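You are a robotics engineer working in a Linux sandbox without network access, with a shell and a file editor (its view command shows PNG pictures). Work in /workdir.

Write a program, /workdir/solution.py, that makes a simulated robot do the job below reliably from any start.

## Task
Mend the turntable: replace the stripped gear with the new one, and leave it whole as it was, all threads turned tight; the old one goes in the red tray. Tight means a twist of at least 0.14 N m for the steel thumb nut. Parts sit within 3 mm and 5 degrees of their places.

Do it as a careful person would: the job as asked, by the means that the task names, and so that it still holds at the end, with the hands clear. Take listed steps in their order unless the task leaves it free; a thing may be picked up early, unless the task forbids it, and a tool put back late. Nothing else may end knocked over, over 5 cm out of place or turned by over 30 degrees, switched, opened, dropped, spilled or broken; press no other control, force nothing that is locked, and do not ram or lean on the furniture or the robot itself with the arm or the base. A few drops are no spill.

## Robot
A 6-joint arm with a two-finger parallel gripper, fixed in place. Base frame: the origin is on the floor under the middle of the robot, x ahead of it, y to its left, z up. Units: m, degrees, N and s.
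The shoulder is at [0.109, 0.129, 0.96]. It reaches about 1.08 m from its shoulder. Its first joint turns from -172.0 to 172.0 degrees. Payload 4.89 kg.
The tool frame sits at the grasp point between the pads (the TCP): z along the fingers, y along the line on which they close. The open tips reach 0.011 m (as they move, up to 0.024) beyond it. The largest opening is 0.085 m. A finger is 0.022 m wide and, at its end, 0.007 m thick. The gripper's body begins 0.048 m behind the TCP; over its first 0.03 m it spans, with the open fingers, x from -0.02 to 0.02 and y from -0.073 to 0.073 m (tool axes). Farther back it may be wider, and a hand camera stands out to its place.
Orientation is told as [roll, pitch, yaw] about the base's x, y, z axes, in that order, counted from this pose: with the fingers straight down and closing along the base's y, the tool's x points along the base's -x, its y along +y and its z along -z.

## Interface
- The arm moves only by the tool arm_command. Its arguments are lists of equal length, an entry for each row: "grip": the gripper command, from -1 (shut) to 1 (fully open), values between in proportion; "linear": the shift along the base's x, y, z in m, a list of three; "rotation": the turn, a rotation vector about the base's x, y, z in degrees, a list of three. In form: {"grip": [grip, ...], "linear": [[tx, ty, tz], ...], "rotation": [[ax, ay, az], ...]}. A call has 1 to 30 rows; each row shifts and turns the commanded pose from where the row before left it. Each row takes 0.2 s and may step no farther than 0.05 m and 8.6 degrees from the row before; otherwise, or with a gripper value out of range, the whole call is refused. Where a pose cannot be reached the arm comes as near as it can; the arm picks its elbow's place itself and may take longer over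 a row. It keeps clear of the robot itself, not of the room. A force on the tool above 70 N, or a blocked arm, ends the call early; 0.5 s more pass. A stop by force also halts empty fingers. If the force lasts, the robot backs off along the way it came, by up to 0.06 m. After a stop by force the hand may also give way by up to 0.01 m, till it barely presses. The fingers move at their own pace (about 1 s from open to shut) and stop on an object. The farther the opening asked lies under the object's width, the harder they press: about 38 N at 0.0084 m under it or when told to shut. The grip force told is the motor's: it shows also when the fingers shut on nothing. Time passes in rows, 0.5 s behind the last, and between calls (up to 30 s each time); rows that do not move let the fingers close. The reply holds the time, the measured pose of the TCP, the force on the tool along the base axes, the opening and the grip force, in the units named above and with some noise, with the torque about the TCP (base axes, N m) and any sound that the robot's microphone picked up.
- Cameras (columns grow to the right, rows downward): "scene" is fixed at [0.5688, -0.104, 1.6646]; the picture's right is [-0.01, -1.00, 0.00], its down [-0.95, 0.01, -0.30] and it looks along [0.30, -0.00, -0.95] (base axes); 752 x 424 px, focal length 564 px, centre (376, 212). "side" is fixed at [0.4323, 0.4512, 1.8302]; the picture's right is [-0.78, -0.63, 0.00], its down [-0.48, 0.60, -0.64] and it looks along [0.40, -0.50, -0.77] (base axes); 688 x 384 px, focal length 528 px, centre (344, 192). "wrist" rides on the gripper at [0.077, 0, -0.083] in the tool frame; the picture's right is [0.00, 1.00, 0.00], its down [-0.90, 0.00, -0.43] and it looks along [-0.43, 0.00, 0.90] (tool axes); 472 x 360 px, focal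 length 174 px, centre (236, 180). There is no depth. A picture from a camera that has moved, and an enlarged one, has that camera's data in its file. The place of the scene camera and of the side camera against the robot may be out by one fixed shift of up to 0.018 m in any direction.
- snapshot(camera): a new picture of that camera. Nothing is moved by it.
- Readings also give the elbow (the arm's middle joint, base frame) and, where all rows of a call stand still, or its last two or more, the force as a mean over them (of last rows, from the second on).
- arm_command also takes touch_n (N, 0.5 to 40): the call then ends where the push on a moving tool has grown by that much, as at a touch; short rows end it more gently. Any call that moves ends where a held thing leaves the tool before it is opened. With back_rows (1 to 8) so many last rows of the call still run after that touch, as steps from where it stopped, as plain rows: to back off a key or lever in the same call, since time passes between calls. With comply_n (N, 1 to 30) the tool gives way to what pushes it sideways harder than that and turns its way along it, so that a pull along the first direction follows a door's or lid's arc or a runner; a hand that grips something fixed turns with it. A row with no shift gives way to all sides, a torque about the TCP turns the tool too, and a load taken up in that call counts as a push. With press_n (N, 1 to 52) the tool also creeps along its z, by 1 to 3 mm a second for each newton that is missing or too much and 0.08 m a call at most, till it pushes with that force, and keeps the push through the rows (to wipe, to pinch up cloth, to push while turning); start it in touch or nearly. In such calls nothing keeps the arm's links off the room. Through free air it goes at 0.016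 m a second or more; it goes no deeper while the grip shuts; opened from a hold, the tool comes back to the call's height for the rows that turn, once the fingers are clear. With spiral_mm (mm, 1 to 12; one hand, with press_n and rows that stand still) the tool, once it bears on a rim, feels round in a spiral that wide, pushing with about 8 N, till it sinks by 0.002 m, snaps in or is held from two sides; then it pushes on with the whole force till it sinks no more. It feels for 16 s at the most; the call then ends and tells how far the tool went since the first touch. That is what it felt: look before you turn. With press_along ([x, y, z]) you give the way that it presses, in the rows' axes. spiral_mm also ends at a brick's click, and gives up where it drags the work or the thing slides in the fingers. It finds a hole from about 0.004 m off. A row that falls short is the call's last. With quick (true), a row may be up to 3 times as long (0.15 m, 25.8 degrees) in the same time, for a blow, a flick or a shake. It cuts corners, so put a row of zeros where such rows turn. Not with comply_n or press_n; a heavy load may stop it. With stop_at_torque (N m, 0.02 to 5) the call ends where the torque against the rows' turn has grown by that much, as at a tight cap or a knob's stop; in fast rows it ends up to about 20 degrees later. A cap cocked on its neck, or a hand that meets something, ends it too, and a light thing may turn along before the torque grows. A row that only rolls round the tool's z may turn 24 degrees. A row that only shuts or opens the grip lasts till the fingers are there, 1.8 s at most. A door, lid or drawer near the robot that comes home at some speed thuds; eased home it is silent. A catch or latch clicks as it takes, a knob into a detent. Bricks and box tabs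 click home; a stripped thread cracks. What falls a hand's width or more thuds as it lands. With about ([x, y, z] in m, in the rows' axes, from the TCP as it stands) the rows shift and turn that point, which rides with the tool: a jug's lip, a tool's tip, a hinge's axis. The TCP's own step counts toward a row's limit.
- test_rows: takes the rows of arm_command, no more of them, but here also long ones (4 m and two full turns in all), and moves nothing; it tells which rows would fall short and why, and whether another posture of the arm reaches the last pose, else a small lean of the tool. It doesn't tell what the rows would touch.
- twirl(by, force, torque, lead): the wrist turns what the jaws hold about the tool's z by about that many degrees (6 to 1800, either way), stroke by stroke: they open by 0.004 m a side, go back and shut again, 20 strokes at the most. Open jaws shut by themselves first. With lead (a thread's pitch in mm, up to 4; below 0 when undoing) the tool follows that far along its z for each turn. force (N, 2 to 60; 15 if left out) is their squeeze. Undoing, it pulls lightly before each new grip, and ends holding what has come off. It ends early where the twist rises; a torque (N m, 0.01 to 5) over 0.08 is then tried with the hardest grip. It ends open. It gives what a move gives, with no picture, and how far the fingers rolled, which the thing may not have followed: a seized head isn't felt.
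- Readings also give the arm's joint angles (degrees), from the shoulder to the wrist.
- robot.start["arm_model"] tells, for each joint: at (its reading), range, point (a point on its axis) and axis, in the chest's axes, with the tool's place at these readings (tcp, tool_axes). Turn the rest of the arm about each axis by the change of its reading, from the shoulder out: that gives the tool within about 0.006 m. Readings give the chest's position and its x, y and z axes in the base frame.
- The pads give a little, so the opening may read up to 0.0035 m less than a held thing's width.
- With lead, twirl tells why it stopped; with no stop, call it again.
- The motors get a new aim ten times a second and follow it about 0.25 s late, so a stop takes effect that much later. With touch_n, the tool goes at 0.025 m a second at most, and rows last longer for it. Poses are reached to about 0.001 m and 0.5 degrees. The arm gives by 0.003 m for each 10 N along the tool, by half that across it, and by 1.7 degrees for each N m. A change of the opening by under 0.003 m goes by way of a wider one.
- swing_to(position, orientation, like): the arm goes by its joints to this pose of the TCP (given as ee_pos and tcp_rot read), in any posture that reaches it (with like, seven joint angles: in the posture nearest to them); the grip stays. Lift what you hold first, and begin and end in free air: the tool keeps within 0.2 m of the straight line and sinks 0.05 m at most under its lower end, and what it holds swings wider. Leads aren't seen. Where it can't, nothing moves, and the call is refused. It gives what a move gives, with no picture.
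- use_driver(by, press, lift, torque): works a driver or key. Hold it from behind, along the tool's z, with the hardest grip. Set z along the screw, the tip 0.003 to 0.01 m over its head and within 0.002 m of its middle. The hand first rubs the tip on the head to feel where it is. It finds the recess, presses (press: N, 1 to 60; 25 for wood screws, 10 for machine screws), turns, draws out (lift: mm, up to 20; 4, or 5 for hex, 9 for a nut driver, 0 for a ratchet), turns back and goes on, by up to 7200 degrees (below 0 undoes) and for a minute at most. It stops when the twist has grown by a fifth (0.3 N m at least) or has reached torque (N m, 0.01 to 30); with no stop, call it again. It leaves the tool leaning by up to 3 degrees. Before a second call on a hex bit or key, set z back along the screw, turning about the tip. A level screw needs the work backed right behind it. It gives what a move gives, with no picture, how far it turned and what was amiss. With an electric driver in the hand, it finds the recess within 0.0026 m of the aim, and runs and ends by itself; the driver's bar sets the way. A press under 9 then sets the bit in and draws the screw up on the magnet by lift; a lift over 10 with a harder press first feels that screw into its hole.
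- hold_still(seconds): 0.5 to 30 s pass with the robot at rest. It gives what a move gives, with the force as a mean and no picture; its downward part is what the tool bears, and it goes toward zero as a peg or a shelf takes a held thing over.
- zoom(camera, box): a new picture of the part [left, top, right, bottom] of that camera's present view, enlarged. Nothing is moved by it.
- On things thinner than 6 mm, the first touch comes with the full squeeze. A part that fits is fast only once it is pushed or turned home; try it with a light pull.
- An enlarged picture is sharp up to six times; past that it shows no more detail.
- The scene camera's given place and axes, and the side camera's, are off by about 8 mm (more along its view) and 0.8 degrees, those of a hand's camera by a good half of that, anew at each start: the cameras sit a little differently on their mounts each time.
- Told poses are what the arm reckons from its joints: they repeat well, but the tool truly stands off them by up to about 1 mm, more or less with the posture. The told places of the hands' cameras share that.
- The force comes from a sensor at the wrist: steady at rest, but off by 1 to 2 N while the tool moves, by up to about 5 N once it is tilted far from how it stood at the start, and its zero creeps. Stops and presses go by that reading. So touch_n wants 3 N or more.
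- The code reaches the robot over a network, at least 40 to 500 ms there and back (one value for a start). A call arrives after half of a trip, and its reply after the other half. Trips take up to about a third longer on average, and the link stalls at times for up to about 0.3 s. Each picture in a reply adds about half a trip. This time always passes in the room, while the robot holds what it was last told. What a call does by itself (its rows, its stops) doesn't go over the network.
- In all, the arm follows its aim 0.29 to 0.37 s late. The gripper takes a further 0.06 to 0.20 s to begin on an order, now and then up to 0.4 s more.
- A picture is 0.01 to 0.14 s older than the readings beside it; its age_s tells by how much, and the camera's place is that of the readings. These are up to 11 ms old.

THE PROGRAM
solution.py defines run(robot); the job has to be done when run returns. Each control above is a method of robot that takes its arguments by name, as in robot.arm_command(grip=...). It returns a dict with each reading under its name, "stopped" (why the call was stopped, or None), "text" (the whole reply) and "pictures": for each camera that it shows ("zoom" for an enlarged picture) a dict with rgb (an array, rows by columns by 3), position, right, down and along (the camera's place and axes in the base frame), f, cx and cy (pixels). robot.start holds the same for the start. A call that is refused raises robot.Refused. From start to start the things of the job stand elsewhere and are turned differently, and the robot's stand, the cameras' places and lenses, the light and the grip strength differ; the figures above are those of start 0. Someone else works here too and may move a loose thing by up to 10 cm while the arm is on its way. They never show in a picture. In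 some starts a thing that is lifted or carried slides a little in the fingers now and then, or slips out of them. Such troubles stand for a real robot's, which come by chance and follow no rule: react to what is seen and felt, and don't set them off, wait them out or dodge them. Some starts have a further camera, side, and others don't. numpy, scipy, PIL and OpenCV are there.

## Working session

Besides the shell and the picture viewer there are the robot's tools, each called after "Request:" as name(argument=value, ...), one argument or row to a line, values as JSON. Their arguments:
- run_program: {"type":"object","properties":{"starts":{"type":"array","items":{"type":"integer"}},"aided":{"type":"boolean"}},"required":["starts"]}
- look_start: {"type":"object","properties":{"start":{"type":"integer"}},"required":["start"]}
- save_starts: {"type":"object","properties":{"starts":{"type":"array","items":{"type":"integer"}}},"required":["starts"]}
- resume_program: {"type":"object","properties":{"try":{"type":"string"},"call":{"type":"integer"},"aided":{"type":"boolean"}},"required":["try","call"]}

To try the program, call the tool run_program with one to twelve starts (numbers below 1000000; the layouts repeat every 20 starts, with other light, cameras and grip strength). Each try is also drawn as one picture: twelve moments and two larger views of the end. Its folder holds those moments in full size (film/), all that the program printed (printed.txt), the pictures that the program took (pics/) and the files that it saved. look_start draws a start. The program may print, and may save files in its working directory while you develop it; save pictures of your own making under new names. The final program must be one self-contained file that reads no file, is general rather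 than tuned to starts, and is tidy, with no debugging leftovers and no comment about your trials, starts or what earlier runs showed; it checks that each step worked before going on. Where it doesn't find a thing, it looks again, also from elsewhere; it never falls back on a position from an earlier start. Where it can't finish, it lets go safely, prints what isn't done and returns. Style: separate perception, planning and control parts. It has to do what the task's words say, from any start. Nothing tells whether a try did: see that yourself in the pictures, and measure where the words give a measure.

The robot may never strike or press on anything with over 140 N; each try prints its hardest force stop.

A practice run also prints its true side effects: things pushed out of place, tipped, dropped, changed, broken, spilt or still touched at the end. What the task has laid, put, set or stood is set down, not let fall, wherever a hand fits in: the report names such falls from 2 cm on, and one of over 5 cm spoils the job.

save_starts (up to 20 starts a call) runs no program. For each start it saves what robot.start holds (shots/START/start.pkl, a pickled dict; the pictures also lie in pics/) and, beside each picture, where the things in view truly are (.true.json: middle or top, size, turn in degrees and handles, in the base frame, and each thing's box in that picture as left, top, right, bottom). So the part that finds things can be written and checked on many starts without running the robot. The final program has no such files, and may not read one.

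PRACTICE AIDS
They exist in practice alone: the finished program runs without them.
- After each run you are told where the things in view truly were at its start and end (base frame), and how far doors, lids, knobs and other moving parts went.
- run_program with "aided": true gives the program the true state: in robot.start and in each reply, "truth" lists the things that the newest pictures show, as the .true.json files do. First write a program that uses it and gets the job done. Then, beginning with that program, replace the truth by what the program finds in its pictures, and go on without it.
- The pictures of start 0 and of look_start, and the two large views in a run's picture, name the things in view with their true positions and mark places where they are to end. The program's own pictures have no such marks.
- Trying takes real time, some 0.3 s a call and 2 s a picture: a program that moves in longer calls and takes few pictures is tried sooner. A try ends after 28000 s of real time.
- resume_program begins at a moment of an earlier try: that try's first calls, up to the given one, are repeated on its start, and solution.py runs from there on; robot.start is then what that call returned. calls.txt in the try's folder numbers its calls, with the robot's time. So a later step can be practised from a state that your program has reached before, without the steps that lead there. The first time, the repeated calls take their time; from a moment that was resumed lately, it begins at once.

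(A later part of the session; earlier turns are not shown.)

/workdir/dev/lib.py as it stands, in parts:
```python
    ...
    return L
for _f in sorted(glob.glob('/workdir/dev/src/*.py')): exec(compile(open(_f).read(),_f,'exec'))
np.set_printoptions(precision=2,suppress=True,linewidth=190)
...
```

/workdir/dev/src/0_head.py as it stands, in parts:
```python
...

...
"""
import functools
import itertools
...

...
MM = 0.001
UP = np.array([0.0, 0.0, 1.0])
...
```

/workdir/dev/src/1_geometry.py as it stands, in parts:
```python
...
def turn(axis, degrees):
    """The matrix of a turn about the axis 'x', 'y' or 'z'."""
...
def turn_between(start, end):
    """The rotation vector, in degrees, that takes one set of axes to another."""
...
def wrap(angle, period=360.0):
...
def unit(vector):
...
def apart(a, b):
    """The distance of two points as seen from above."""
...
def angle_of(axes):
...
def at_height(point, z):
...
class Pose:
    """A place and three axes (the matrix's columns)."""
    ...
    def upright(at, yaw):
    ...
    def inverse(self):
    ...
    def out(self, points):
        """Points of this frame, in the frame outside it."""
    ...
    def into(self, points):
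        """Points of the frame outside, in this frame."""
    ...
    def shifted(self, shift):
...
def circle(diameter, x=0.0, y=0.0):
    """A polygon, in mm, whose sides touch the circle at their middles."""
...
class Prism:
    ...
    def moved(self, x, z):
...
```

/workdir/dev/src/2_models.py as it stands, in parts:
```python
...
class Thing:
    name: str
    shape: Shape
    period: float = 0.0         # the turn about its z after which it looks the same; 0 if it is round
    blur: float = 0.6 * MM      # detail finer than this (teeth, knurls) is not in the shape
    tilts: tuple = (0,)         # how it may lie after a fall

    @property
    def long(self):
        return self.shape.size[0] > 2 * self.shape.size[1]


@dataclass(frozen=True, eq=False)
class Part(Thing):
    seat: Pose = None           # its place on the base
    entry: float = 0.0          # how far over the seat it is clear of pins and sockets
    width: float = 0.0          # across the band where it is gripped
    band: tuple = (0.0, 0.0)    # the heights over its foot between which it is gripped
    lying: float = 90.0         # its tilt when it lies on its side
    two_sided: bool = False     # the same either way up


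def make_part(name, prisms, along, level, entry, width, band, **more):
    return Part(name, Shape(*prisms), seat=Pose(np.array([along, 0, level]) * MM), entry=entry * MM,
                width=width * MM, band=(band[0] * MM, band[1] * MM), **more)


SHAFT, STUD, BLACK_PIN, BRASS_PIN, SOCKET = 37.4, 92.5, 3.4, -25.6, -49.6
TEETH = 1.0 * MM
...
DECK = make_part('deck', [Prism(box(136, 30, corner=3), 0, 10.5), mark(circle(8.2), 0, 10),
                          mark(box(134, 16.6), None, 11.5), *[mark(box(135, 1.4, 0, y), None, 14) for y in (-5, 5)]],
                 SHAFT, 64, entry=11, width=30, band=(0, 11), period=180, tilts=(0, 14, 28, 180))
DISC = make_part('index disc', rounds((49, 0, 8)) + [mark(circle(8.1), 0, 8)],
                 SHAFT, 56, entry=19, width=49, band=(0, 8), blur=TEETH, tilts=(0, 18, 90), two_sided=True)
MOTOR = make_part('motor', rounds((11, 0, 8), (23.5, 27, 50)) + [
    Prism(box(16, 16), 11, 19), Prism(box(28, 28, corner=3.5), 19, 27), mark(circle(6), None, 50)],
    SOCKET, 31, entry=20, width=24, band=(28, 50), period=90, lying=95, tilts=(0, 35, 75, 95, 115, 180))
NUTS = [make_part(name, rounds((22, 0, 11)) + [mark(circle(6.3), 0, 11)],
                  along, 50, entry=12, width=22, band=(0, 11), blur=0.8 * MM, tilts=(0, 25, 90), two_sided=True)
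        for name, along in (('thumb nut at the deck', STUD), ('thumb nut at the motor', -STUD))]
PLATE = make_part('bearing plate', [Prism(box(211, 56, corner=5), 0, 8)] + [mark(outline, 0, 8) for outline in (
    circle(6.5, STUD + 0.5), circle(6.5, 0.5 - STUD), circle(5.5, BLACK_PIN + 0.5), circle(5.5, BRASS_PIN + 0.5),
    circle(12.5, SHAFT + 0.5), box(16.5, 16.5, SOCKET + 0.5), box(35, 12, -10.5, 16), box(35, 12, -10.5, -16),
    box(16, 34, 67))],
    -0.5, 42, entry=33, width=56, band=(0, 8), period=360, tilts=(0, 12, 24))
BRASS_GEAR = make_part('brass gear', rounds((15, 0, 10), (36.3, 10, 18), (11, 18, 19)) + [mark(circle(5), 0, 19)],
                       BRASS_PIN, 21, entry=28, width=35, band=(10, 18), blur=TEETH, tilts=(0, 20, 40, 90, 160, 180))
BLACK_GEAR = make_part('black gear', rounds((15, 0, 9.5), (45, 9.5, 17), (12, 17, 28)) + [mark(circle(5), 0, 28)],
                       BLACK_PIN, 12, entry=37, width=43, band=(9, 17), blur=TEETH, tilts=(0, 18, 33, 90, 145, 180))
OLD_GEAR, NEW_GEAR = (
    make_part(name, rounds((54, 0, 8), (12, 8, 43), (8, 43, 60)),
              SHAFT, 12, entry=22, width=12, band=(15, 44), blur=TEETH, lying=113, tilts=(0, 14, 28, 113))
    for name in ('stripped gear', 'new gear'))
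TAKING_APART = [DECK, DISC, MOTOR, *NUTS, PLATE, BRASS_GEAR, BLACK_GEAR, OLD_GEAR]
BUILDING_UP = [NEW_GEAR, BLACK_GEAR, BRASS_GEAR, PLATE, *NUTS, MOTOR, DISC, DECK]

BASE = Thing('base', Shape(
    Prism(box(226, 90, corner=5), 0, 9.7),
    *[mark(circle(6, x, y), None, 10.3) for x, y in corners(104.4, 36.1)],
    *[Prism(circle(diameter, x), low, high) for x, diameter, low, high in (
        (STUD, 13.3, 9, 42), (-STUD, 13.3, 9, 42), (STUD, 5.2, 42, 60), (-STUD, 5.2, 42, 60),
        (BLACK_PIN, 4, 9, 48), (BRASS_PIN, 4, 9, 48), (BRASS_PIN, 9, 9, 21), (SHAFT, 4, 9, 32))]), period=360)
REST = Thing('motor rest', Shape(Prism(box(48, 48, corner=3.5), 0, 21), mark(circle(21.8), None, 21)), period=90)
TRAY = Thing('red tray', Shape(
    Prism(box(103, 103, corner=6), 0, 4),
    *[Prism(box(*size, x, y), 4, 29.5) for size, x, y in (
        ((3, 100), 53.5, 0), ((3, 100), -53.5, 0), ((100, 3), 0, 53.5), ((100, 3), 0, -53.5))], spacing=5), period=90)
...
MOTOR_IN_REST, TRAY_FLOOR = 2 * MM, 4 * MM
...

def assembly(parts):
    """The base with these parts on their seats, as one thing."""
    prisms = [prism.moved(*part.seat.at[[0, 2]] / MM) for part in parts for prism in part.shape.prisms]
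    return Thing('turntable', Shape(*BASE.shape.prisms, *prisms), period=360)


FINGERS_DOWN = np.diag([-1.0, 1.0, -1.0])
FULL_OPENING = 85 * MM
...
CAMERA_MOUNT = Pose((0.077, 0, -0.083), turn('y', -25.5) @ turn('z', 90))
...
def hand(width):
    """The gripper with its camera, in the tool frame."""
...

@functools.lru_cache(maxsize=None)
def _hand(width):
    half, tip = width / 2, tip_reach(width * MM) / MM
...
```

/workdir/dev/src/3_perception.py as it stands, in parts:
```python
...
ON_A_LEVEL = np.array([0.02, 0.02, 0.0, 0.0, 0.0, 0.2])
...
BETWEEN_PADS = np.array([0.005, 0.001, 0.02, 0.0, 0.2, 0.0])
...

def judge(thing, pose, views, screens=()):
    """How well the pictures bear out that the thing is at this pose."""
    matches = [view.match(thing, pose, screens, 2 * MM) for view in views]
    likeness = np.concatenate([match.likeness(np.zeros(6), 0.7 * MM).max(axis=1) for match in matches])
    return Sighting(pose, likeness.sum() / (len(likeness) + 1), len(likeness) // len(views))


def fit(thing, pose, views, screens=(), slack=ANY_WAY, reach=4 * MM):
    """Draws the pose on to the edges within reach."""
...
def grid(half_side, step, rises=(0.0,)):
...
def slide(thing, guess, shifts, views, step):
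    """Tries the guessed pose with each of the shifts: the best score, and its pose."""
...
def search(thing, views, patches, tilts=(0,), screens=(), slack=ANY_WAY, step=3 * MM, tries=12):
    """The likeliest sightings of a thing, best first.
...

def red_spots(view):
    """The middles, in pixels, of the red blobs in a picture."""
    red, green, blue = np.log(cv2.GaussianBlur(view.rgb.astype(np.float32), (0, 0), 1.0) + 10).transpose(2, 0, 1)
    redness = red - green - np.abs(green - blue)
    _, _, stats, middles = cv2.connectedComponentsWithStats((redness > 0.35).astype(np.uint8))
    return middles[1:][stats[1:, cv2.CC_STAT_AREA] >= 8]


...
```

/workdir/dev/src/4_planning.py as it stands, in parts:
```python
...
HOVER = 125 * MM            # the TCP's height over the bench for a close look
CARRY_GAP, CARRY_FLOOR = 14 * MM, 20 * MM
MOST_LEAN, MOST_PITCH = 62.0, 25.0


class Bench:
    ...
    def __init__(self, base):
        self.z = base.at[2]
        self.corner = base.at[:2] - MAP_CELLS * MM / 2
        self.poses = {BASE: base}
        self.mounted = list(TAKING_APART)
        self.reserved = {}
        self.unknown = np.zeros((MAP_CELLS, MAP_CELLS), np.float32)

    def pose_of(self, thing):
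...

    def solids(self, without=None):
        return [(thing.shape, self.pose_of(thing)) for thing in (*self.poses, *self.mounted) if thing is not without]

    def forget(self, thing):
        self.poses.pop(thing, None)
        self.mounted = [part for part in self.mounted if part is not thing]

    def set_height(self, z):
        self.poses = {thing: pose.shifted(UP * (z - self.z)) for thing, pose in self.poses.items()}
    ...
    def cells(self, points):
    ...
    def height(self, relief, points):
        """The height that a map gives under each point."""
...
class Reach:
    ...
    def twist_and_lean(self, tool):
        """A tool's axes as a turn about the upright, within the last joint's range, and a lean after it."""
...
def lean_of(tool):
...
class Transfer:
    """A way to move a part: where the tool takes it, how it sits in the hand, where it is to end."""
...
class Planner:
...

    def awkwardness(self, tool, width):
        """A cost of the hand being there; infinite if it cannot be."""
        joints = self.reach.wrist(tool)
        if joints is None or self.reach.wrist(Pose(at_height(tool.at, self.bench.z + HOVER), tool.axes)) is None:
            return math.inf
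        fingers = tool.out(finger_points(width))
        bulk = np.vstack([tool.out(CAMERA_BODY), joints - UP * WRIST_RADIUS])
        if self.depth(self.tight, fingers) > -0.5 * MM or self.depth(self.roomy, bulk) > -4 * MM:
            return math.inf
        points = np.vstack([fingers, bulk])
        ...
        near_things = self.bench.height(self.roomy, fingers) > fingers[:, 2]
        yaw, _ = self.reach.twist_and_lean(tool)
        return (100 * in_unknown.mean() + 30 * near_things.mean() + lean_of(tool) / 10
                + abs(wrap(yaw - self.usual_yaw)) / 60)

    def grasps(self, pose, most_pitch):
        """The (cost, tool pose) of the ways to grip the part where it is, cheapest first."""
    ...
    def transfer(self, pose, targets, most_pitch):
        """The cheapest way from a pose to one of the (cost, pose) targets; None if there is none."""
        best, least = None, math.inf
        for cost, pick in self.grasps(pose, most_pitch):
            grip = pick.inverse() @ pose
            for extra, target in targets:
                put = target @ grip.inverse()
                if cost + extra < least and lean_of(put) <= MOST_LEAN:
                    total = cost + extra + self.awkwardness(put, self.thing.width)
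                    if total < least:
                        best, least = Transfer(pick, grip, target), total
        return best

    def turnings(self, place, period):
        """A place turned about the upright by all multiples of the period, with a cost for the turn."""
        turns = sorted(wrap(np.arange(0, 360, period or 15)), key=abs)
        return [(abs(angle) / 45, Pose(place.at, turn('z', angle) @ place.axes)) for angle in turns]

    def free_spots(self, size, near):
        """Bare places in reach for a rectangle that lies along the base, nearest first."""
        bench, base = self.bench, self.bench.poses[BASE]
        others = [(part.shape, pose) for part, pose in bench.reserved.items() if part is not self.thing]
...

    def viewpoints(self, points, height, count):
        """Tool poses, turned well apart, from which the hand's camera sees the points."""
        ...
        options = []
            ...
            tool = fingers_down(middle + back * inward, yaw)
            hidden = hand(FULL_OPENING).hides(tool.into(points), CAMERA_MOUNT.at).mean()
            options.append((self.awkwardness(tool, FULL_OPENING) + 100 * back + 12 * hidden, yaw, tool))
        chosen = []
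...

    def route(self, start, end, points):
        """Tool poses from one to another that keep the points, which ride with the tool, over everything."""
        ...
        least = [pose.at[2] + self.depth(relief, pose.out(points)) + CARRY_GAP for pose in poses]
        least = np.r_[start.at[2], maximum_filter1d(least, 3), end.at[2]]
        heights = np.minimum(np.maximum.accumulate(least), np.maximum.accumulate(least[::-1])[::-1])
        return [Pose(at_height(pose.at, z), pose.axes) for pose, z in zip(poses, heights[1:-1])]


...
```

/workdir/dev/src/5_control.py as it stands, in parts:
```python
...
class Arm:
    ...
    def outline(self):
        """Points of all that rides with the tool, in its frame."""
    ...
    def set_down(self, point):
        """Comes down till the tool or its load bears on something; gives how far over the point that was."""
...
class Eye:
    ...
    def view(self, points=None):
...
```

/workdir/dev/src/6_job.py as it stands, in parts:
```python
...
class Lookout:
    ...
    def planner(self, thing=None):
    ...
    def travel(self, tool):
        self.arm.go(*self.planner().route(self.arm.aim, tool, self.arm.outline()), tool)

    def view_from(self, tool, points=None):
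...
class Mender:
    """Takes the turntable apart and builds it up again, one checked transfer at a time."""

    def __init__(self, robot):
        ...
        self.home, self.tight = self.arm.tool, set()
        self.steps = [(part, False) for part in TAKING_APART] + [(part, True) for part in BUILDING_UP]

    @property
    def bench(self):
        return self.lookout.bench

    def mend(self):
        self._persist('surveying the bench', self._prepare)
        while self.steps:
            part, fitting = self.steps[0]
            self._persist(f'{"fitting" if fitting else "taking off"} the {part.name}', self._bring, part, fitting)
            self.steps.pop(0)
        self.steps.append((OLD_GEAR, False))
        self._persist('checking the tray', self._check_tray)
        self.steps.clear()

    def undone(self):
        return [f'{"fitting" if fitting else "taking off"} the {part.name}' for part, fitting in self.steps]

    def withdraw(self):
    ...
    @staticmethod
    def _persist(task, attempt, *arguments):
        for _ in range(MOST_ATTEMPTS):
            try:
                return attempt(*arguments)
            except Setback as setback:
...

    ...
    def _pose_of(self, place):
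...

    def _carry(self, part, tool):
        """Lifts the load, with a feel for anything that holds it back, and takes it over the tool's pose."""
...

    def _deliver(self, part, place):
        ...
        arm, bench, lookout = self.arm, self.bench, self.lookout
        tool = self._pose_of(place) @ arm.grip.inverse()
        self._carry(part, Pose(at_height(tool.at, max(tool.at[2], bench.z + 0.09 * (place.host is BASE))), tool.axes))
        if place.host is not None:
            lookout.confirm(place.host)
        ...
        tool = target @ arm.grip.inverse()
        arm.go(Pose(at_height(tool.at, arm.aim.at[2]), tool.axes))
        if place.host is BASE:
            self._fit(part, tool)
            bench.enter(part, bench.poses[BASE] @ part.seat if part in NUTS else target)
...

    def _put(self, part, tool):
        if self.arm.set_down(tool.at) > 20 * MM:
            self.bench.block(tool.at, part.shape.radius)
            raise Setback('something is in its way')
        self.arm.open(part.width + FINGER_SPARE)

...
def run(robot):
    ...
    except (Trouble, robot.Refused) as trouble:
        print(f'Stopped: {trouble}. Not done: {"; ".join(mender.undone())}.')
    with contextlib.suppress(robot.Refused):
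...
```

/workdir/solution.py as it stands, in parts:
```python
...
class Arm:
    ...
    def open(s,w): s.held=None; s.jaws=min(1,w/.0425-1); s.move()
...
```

```bash
cd /workdir; python - <<'EOF'
def edit(name,*pairs):
    p='dev/src/'+name; s=open(p).read()
    for a,b in pairs:
        assert s.count(a)==1,(name,a,s.count(a)); s=s.replace(a,b)
    open(p,'w').write(s)
edit('0_head.py',('import functools','import contextlib\nimport functools'))
edit('1_geometry.py',('''    @property
    def yaw(self):''','''    def moved(self, shift, spin):
        """Shifted, and turned by a rotation vector in degrees."""
        return Pose(self.at + shift, Rotation.from_rotvec(spin, degrees=True).as_matrix() @ self.axes)

    @property
    def yaw(self):'''))
edit('2_models.py',
('''    tilts: tuple = (0,)         # how it may lie after a fall
''','''    tilts: tuple = (0,)         # how it may lie after a fall
    two_sided: bool = False     # the same either way up
'''),
('''    two_sided: bool = False     # the same either way up


def make_part''','''

def make_part'''),
('''        return self.shape.size[0] > 2 * self.shape.size[1]
''','''        return self.shape.size[0] > 2 * self.shape.size[1]

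    @property
    def least_share(self):
        """How many of its edges have to show for it to count as seen; teeth make edges ragged."""
        return 0.33 if self.blur >= TEETH else 0.42
'''),
('''(SHAFT, 4, 9, 32))]), period=360)''','''(SHAFT, 4, 9, 32))]), period=180)'''),
("BASE = Thing('base'","BASE = Thing('turntable'"),
('def assembly(parts):','@functools.lru_cache(maxsize=None)\ndef assembly(parts):'),
('''FINGERS_DOWN = ''','''def turned_like(thing, pose, former):
    """The same pose of a symmetric thing, named so that it is as upright and as like its former one as can be."""
    if thing.two_sided and pose.tilt > 90:
        pose = pose @ Pose(UP * thing.shape.size[2], turn('x', 180))
    spun = [pose @ Pose.upright(np.zeros(3), spin) for spin in np.arange(0, 360, thing.period or 2)]
    return min(spun, key=lambda option: angle_of(option.axes @ former.axes.T))


FINGERS_DOWN = '''))
edit('3_perception.py',
('''def judge(''','''def best_of(sightings):
    return max(sightings, key=lambda sighting: sighting.evidence)


def distinct(thing, sightings):
    """The first of the sightings at each place."""
    middles = [sighting.pose.out(thing.shape.middle) for sighting in sightings]
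    return [sighting for index, sighting in enumerate(sightings)
            if all(apart(middles[index], earlier) > 20 * MM for earlier in middles[:index])]


def surroundings(thing, pose, margin):
    """Points that span the thing and a margin round it."""
    return np.vstack([pose.out(thing.shape.corners) + shift for shift in grid(margin, margin)])


def judge('''),
('''def red_spots(''','''def look_up(thing, pose, view, screens):
    """The best sighting of a thing near a pose, at that pose's height."""
    _, nearby = slide(thing, pose, grid(18 * MM, 2 * MM), [view], 2 * MM)
    return best_of(fit(thing, guess, [view], screens, ON_A_LEVEL) for guess in (pose, nearby))


def check_grip(part, grip, view):
    """Whether a held part has slid from its pose in the tool frame, and the pose that it has now."""
    _, lower = slide(part, grip, np.outer(np.arange(-4, 25, 1.5) * MM, UP), [view], 1.5 * MM)
    sighting = best_of(fit(part, guess, [view], slack=BETWEEN_PADS) for guess in (grip, lower))
    if sighting.share < 0.7 * part.least_share:
        return True, grip
    before, after = grip.out(part.shape.corners), sighting.pose.out(part.shape.corners)
    across_view = np.linalg.norm(np.cross(after - before, unit(before - view.camera.at)), axis=1)
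    return (True, sighting.pose) if across_view.mean() > 1.8 * MM else (False, grip)


def red_spots('''))
edit('4_planning.py',
('MOST_LEAN, MOST_PITCH = 62.0, 25.0\n','MOST_LEAN, MOST_PITCH = 62.0, 25.0\nSEARCH_RADIUS = 120 * MM\n'),
('''        self.reserved = {}
''','''        self.missing = {}       # the things that are off the map, with their last known poses
        self.reserved = {}
'''),
('''    def solids(self, without=None):
        return [(thing.shape, self.pose_of(thing)) for thing in (*self.poses, *self.mounted) if thing is not without]

    def forget(self, thing):
        self.poses.pop(thing, None)
        self.mounted = [part for part in self.mounted if part is not thing]

''','''    def model(self, thing):
        """What to look for: the base shows with all that is mounted on it."""
        return assembly(tuple(self.mounted)) if thing is BASE else thing

    def solids(self, without=None):
        things = self.poses if without is BASE else (*self.poses, *self.mounted)
        return [(thing.shape, self.pose_of(thing)) for thing in things if thing is not without]

    def lacks(self, thing):
        return thing in self.missing or self.pose_of(thing) is None

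    def strike_off(self, thing):
        """Takes a thing off the map; the base keeps its last pose there, since the seats depend on it."""
        self.missing[thing] = self.pose_of(thing)
        self.mounted = [part for part in self.mounted if part is not thing]
        if thing is not BASE:
            self.poses.pop(thing, None)

    def enter(self, thing, pose):
        """Puts a thing on the map: squarely on its seat, its stud or its floor, if it is that near to it."""
        self.missing.pop(thing, None)
        if isinstance(thing, Part) and self._is_seated(thing, pose):
            self.mounted.append(thing)
        elif thing in NUTS and self.stud_under(pose) is not None:
            self.poses[thing] = Pose.upright(at_height(self.stud_under(pose).at, pose.at[2]), pose.yaw)
        elif self.stands(thing, pose) or not isinstance(thing, Part):
            self.poses[thing] = Pose.upright(at_height(pose.at, self._floor(thing, pose.at)), pose.yaw)
        else:
            self.poses[thing] = pose

    def _is_seated(self, part, pose):
        off = (self.poses[BASE] @ part.seat).inverse() @ pose
        askew = part.long and max(abs(wrap(off.yaw, part.period)), off.tilt) > 2.5
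        return np.linalg.norm(off.at) < 2.5 * MM and off.tilt < 5 and not askew

    def stud_under(self, pose):
        """The seat of the stud that a nut at this pose sits on; None if it sits on neither."""
        for seat in (self.poses[BASE] @ nut.seat for nut in NUTS):
            if apart(seat.at, pose.at) < 2.5 * MM and abs(seat.at[2] - pose.at[2]) < 9 * MM and pose.tilt < 12:
                return seat
        return None

    def _floor(self, thing, point):
        if isinstance(thing, Part) and TRAY in self.poses and np.abs(self.poses[TRAY].into(point)[:2]).max() < 52 * MM:
            return self.z + TRAY_FLOOR
        if thing is MOTOR and REST in self.poses and apart(point, self.poses[REST].at) < 8 * MM:
            return self.z + MOTOR_IN_REST
        return self.z

    def stands(self, thing, pose):
        """Whether it is upright on the bench, in the tray or in its rest."""
        return pose.tilt < (3 if thing.long else 8) and abs(pose.at[2] - self._floor(thing, pose.at)) < 3 * MM

    def block(self, point, radius):
        """Notes that something unknown lies there."""
        cv2.circle(self.unknown, self.cells(point).tolist(), round(radius / MM), 30 * MM, -1)

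'''),
('''        best, least = None, math.inf
        for cost, pick in self.grasps(pose, most_pitch):
            grip = pick.inverse() @ pose
            for extra, target in targets:
                put = target @ grip.inverse()
                if cost + extra < least and lean_of(put) <= MOST_LEAN:
                    total = cost + extra + self.awkwardness(put, self.thing.width)
                    if total < least:
                        best, least = Transfer(pick, grip, target), total
        return best
''','''        best, least = None, math.inf
        for cost, pick in self.grasps(pose, most_pitch):
            grip = pick.inverse() @ pose
            extra, target = self.best_target(grip, targets, least - cost)
            if target is not None:
                best, least = Transfer(pick, grip, target), cost + extra
        return best

    def best_target(self, grip, targets, limit=math.inf):
        """The cost and the pose of the cheapest target for a part held so; no pose if none is under the limit."""
        best = None
        for cost, target in targets:
            tool = target @ grip.inverse()
            if cost < limit and lean_of(tool) <= MOST_LEAN:
                cost += self.awkwardness(tool, self.thing.width)
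                if cost < limit:
                    best, limit = target, cost
        return limit, best
'''),
('''    def awkwardness(self, tool, width):
        """A cost of the hand being there; infinite if it cannot be."""
''','''    def awkwardness(self, tool, width, caution=100):
        """A cost of the hand being there, infinite if it cannot be; 'caution' weighs being in unknown space."""
'''),
('return (100 * in_unknown.mean()','return (caution * in_unknown.mean()'),
('self.awkwardness(tool, FULL_OPENING) + 100 * back','self.awkwardness(tool, 8 * MM, caution=5000) + 100 * back'),
('hidden = hand(FULL_OPENING).hides','hidden = hand(8 * MM).hides'),
('''    def viewpoints(self''','''    def search_places(self, near):
        """The middles of the stretches of bench in which to search, nearest first."""
        bench = self.bench
        places = sorted(at_height(near, bench.z) + grid(0.54, 1.5 * SEARCH_RADIUS), key=lambda place: apart(place, near))
        return [place for place in places
                if np.mean(bench.height(bench.unknown, place + grid(0.09, 0.01)) <= bench.z) > 0.15][:12]

    def viewpoints(self'''),
('''        least = np.r_[start.at[2], maximum_filter1d(least, 3), end.at[2]]
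        heights = np.minimum(np.maximum.accumulate(least), np.maximum.accumulate(least[::-1])[::-1])
        return [Pose(at_height(pose.at, z), pose.axes) for pose, z in zip(poses, heights[1:-1])]
''','''        least = maximum_filter1d(least, 3)
        heights = np.minimum(np.maximum.accumulate(least), np.maximum.accumulate(least[::-1])[::-1])
        return [Pose(at_height(pose.at, max(pose.at[2], z)), pose.axes) for pose, z in zip(poses, heights)]
'''))
edit('6_job.py',
('''        self.arm.go(*self.planner().route(self.arm.aim, tool, self.arm.outline()), tool)
''','''        """Takes the empty hand up from the bench and over to a pose."""
        aim = self.arm.aim
        start = aim.shifted(UP * max(min(tool.at[2], self.bench.z + HOVER) - aim.at[2], 0.0))
        self.arm.go(*self.planner().route(start, tool, self.arm.outline()), tool)
'''),
('''        self.steps = [(part, False) for part in TAKING_APART] + [(part, True) for part in BUILDING_UP]
''','''        self.steps = [
            ('surveying the bench', self._prepare),
            *[(f'taking off the {part.name}', functools.partial(self._bring, part, False)) for part in TAKING_APART],
            *[(f'fitting the {part.name}', functools.partial(self._bring, part, True)) for part in BUILDING_UP],
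            ('checking the tray', self._check_tray)]
'''),
('''        self._persist('surveying the bench', self._prepare)
        while self.steps:
            part, fitting = self.steps[0]
            self._persist(f'{"fitting" if fitting else "taking off"} the {part.name}', self._bring, part, fitting)
            self.steps.pop(0)
        self.steps.append((OLD_GEAR, False))
        self._persist('checking the tray', self._check_tray)
        self.steps.clear()

    def undone(self):
        return [f'{"fitting" if fitting else "taking off"} the {part.name}' for part, fitting in self.steps]
''','''        while self.steps:
            self._persist(*self.steps[0])
            self.steps.pop(0)
'''),
('''    def _persist(task, attempt, *arguments):''','''    def _persist(task, attempt):'''),
('return attempt(*arguments)','return attempt()'),
('{"; ".join(mender.undone())}','{"; ".join(task for task, _ in mender.steps)}'),
('''        tool = self._pose_of(place) @ arm.grip.inverse()
        self._carry(part, Pose(at_height(tool.at, max(tool.at[2], bench.z + 0.09 * (place.host is BASE))), tool.axes))
''','''        self._carry(self._pose_of(place) @ arm.grip.inverse())
'''),
('def _carry(self, part, tool):','def _carry(self, tool):'),
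('''        arm.go(Pose(at_height(tool.at, arm.aim.at[2]), tool.axes))
        if place.host''','''        arm.go(Pose(at_height(tool.at, arm.aim.at[2]), tool.axes))
        bench.missing[part] = target
        if place.host'''),
('''        if self.arm.set_down(tool.at) > 20 * MM:
            self.bench.block(tool.at, part.shape.radius)
            raise''','''        short = self.arm.set_down(tool.at)
        if short > 5 * MM:
            self.bench.block(tool.at, part.shape.radius)
        if short > 20 * MM:
            raise'''))
EOF
cat > dev/debug.py <<'EOF'


# ================================================================ DEBUG LAYER (not in the final file)
import pickle, sys, time, traceback
np.set_printoptions(precision=1, suppress=True, linewidth=200)
LOG = open('log.txt', 'w'); PICS = []; G = {'truth': [], 'time': 0, 'tag': ''}
def log(*a): print(*a, file=LOG); LOG.flush()
STD = ('time', 'ee_pos', 'tcp_rot', 'ft_force', 'moment', 'gripper_width', 'gripper_force', 'joint angles', 'elbow', 'chest position', 'chest axes', "joints allow a turn about the tool's z of")
TRUE = {DECK: 'turntable deck', DISC: 'blue index disc', MOTOR: 'turntable motor', NUTS[0]: 'steel thumb nut', NUTS[1]: 'steel thumb nut', PLATE: 'aluminium bearing plate', BRASS_GEAR: 'brass step gear',
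        BLACK_GEAR: 'black step gear', OLD_GEAR: 'stripped gear', NEW_GEAR: 'new gear', BASE: 'turntable base', REST: 'wooden motor rest', TRAY: 'red tray'}
TRUE = {k.name: v for k, v in TRUE.items()}
def vs_truth(thing, pose):
    c = [t for t in G['truth'] if t['name'] == TRUE.get(thing.name) and 'centre' in t]
    if not c: return ''
    m = pose.out((BASE if thing.name == BASE.name else thing).shape.middle); t = min(c, key=lambda t: apart(t['centre'], m))
    return f"| true-est {(np.array(t['centre']) - m) * 1e3} yaw {wrap(t['yaw'] + 180 - pose.yaw, thing.period or 1e-3):.1f} tilt {t.get('tilt')}/{pose.tilt:.0f}"
class Proxy:
    def __init__(s, r): s.r = r; s.start = r.start; s.Refused = r.Refused
    def __getattr__(s, name):
        def call(**k):
            r = getattr(s.r, name)(**k); G['n'] = G.get('n', 0) + 1
            if r.get('truth') and r.get('pictures'): G['truth'] = r['truth']
            G['time'] = r.get('time', G['time'])
            if 'ee_pos' in r:
                extra = [l for l in r['text'].split('\n') if l.split(':')[0] not in STD]
                o = {a: b for a, b in k.items() if a not in ('grip', 'linear', 'rotation')}
                d = f"{len(k['grip'])} d{np.sum(k['linear'], 0) * 1e3} r{np.sum(k['rotation'], 0)}" if 'grip' in k else name
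                log('      #', G['n'], r['time'], d, r['ee_pos'], r['tcp_rot'], 'F', r['ft_force'], 'w', r['gripper_width'], o or '', extra or '')
            return r
        return call
def wrapm(owner, name, after=None, before=None):
    f = owner[name] if isinstance(owner, dict) else getattr(owner, name)
    def g(*a, **k):
        if before: before(*a, **k)
        t0 = time.process_time(); r = f(*a, **k); G['dt'] = time.process_time() - t0
        if after: after(r, *a, **k)
        return r
    owner.__setitem__(name, g) if isinstance(owner, dict) else setattr(owner, name, g)
def _shot(r, eye, points=None):
    p, tool = r; q = {k: v for k, v in p.items() if k != 'rgb'}; q['png'] = cv2.imencode('.png', p['rgb'])[1]
    fr = sys._getframe(2); names = []
    while fr: names.append(fr.f_code.co_name); fr = fr.f_back
    a = eye.arm; b = G['mender'].bench
    PICS.append(dict(tag=G['tag'], by=[n for n in names if n != 'g' and n[0] != '<'][:4], pic=q, tool=(tool.at, tool.axes), mount=(eye.mount.at, eye.mount.axes), w=a.width, truth=G['truth'], n=G['n'], time=G['time'],
                     load=a.load and (a.load.name, a.grip.at, a.grip.axes), poses={t.name: (p.at, p.axes) for t, p in b.poses.items()}, mounted=[t.name for t in b.mounted], z=b.z))
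wrapm(Eye, 'shoot', _shot)
wrapm(globals(), 'look_up', lambda r, th, pose, v, s: log(f'  look[{len(PICS) - 1}]', th.name, f'share {r.share:.2f} n {r.count} shift {(r.pose.at - pose.at) * 1e3} spin {wrap(r.pose.yaw - pose.yaw):.1f}', vs_truth(th, r.pose)))
def _grip(r, part, grip, view):
    s = fit(part, r[1], [view], slack=BETWEEN_PADS); b, a = grip.out(part.shape.corners), s.pose.out(part.shape.corners)
    log(f'  grip[{len(PICS) - 1}]', part.name, 'SLID' if r[0] else 'ok', f'share {s.share:.2f} across {np.linalg.norm(np.cross(a - b, unit(b - view.camera.at)), axis=1).mean() * 1e3:.1f} d {(s.pose.at - grip.at) * 1e3} {angle_of(s.pose.axes @ grip.axes.T):.1f}', vs_truth(part, G['mender'].arm.tool @ r[1]))
wrapm(globals(), 'check_grip', _grip)
wrapm(globals(), 'search', lambda r, th, *a, **k: log(f'  search[{len(PICS) - 1}]', th.name, f"{G['dt']:.0f}s", *[f'\n      {s.pose.at * 1e3} tilt {s.pose.tilt:.0f} yaw {s.pose.yaw:.0f} share {s.share:.2f} n {s.count} {vs_truth(th, s.pose)}' for s in distinct(th, r)[:3]]))
wrapm(globals(), 'solve_mount', lambda r, *a: log('  mount', (r[0].at - CAMERA_MOUNT.at) * 1e3, turn_between(CAMERA_MOUNT.axes, r[0].axes).round(2).tolist(), 'cap', r[1] * 1e3, 'moved', (r[1] - a[2]) * 1e3, f'err {r[2] * 1e3:.2f}'))
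wrapm(Bench, 'enter', lambda r, b, th, pose: log('  enter', th.name, pose.at * 1e3, f'tilt {pose.tilt:.0f} yaw {pose.yaw:.0f}', 'mounted' if th in b.mounted else ''))
wrapm(Bench, 'set_height', before=lambda b, z: log(f'  bench z {b.z * 1e3:.1f} -> {z * 1e3:.1f}'))
def _map(r, b, views): G['unknown'] = b.unknown.copy(); G['corner'] = b.corner
wrapm(Bench, 'map_unknown', _map)
def _plan(m, part, t):
    put = t.target @ t.grip.inverse(); R = m.lookout.reach
    log('  pick', part.name, t.pick.at * 1e3, f'yaw {R.twist_and_lean(t.pick)[0]:.0f} lean {lean_of(t.pick):.0f} ->', put.at * 1e3, f'yaw {R.twist_and_lean(put)[0]:.0f} lean {lean_of(put):.0f}')
wrapm(Mender, '_pick', before=_plan)
wrapm(Arm, 'insert', lambda r, a, tool: log('  insert', r, (a.tool.at - tool.at) * 1e3))
wrapm(Arm, 'set_down', lambda r, a, p: log(f'  set_down {r * 1e3:.1f}'))
wrapm(Arm, 'tighten', lambda r, a: log('  tighten', r))
def _persist(task, attempt):
    G['tag'] = task; log('==', task, G['time'], '#', G.get('n'))
    def logged():
        try: return attempt()
        except Setback as e: log('  SETBACK', e, G['time'], '#', G['n']); raise
    return _persist0(task, logged)
_persist0 = Mender._persist; Mender._persist = staticmethod(_persist)
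wrapm(Mender, '__init__', before=lambda m, r: G.__setitem__('mender', m))
_run0 = run
def run(robot):
    try: _run0(Proxy(robot))
    except Exception: print(traceback.format_exc()[-900:]); log(traceback.format_exc())
    finally:
        log('== end', G['time'], time.process_time()); pickle.dump(PICS, open('pics.pkl', 'wb'))
        if 'unknown' in G: np.savez_compressed('unknown.npz', unknown=G['unknown'], corner=G['corner'])
EOF
cat > dev/build.sh <<'EOF'
#!/bin/bash
# dev/build.sh [debug]
cd /workdir; : > solution.py
for f in dev/src/*.py; do python - "$f" <<'PY' >> solution.py
import sys; s=open(sys.argv[1]).read().strip('\n'); print(('' if sys.argv[1].endswith('0_head.py') else '\n\n')+s)
PY
done
[ "$1" = debug ] && cat dev/debug.py >> solution.py
python -m pyflakes solution.py 2>/dev/null | head; python -c "import ast;ast.parse(open('solution.py').read())"; wc -l solution.py
EOF
chmod +x dev/build.sh; dev/build.sh debug; cd /tmp && python -c "exec(open('/workdir/solution.py').read())"; cd /workdir
```

```text
1787 solution.py
```

Request:
run_program(
  starts=[60,61],
  aided=true,
)

```text
start 60: the program ran to its end; ended at 931 s after 501 calls; force stops 0; side effects: none; picture: runs/015_start60/film.png
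truly, at the start (base frame, m): new gear middle [0.962, -0.294, 0.771], turned 49.0 degrees; black step gear middle [0.84, -0.077, 0.766], turned -90.0 degrees; brass step gear middle [0.84, -0.106, 0.771], turned -90.0 degrees; aluminium bearing plate middle [0.84, -0.081, 0.786], turned -90.0 degrees; turntable motor middle [0.84, -0.13, 0.796], turned -90.0 degrees; blue index disc middle [0.84, -0.043, 0.8], turned -90.0 degrees; turntable deck middle [0.84, -0.043, 0.811], turned -90.0 degrees; steel thumb nut middle [0.84, 0.012, 0.795], turned -90.0 degrees; steel thumb nut middle [0.84, -0.173, 0.795], turned -90.0 degrees; stripped gear middle [0.84, -0.043, 0.783], turned -90.0 degrees; red tray top [0.819, -0.284, 0.744], turned 171.0 degrees; turntable base middle [0.84, -0.08, 0.77], turned -90.0 degrees; red tray middle [0.819, -0.284, 0.755], turned 171.0 degrees
truly, at the end (base frame, m): new gear middle [0.841, -0.043, 0.783], turned 138.0 degrees; black step gear middle [0.841, -0.077, 0.766], turned -91.0 degrees; brass step gear middle [0.841, -0.106, 0.771], turned -91.0 degrees; aluminium bearing plate middle [0.841, -0.08, 0.786], turned -90.0 degrees; turntable motor middle [0.841, -0.129, 0.796], turned -90.0 degrees; blue index disc middle [0.841, -0.042, 0.8], turned -90.0 degrees; turntable deck middle [0.841, -0.042, 0.811], turned -91.0 degrees; steel thumb nut middle [0.842, 0.012, 0.795], turned 83.0 degrees; steel thumb nut middle [0.84, -0.173, 0.795], turned 81.0 degrees; stripped gear middle [0.819, -0.285, 0.775], turned -99.0 degrees; red tray top [0.819, -0.284, 0.744], turned 171.0 degrees; turntable base middle [0.841, -0.08, 0.77], turned -90.0 degrees; red tray middle [0.819, -0.284, 0.755], turned 171.0 degrees
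The turntable is mended, and the stripped gear is in the red tray.

start 61: the program ran to its end; ended at 1082 s after 550 calls; force stops 0; side effects: none; picture: runs/015_start61/film.png
truly, at the start (base frame, m): new gear middle [0.808, -0.049, 0.771], turned 31.0 degrees; black step gear middle [0.69, -0.077, 0.766], turned -90.0 degrees; brass step gear middle [0.69, -0.106, 0.771], turned -90.0 degrees; aluminium bearing plate middle [0.69, -0.081, 0.786], turned -90.0 degrees; turntable motor middle [0.69, -0.13, 0.796], turned -90.0 degrees; blue index disc middle [0.69, -0.043, 0.8], turned -90.0 degrees; turntable deck middle [0.69, -0.043, 0.811], turned -90.0 degrees; steel thumb nut middle [0.69, 0.012, 0.795], turned -90.0 degrees; steel thumb nut middle [0.69, -0.173, 0.795], turned -90.0 degrees; stripped gear middle [0.69, -0.043, 0.783], turned -90.0 degrees; red tray top [0.645, -0.305, 0.744], turned -90.0 degrees; turntable base middle [0.69, -0.08, 0.77], turned -90.0 degrees; red tray middle [0.645, -0.305, 0.755], turned -90.0 degrees; wooden motor rest middle [0.815, -0.16, 0.75], turned -90.0 degrees
truly, at the end (base frame, m): new gear middle [0.69, -0.043, 0.783], turned 120.0 degrees; black step gear middle [0.69, -0.077, 0.766], turned -30.0 degrees; brass step gear middle [0.69, -0.106, 0.771], turned -90.0 degrees; aluminium bearing plate middle [0.661, 0.161, 0.744], turned -90.0 degrees; turntable motor middle [0.815, -0.16, 0.767], turned -90.0 degrees; blue index disc middle [0.8, 0.029, 0.744], turned -90.0 degrees; turntable deck middle [0.59, -0.04, 0.747], turned -90.0 degrees; steel thumb nut middle [0.741, 0.08, 0.745], turned -146.0 degrees; steel thumb nut middle [0.599, -0.22, 0.745], turned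 -129.0 degrees; stripped gear middle [0.646, -0.305, 0.775], turned 180.0 degrees; red tray top [0.645, -0.305, 0.744], turned -90.0 degrees; turntable base middle [0.69, -0.08, 0.77], turned -90.0 degrees; red tray middle [0.645, -0.305, 0.755], turned -90.0 degrees; wooden motor rest middle [0.815, -0.16, 0.75], turned -90.0 degrees
fitting the black gear: the black gear is not where it was; trying again
fitting the bearing plate: the turntable is not where it was; trying again
fitting the bearing plate: the turntable is not where it was; trying again
fitting the bearing plate: the turntable is not where it was; trying again
fitting the bearing plate: the turntable is not where it was; trying again
fitting the bearing plate: the turntable is not where it was; trying again
fitting the bearing plate: the turntable is not where it was; trying again
fitting the bearing plate: the turntable is not where it was; trying again
fitting the bearing plate: it sticks on the way up; trying again
fitting the bearing plate: the turntable is not where it was; trying again
Stopped: fitting the bearing plate failed 9 times. Not done: fitting the bearing plate; fitting the thumb nut at the deck; fitting the thumb nut at the motor; fitting the motor; fitting the index disc; fitting the deck; checking the tray.
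```

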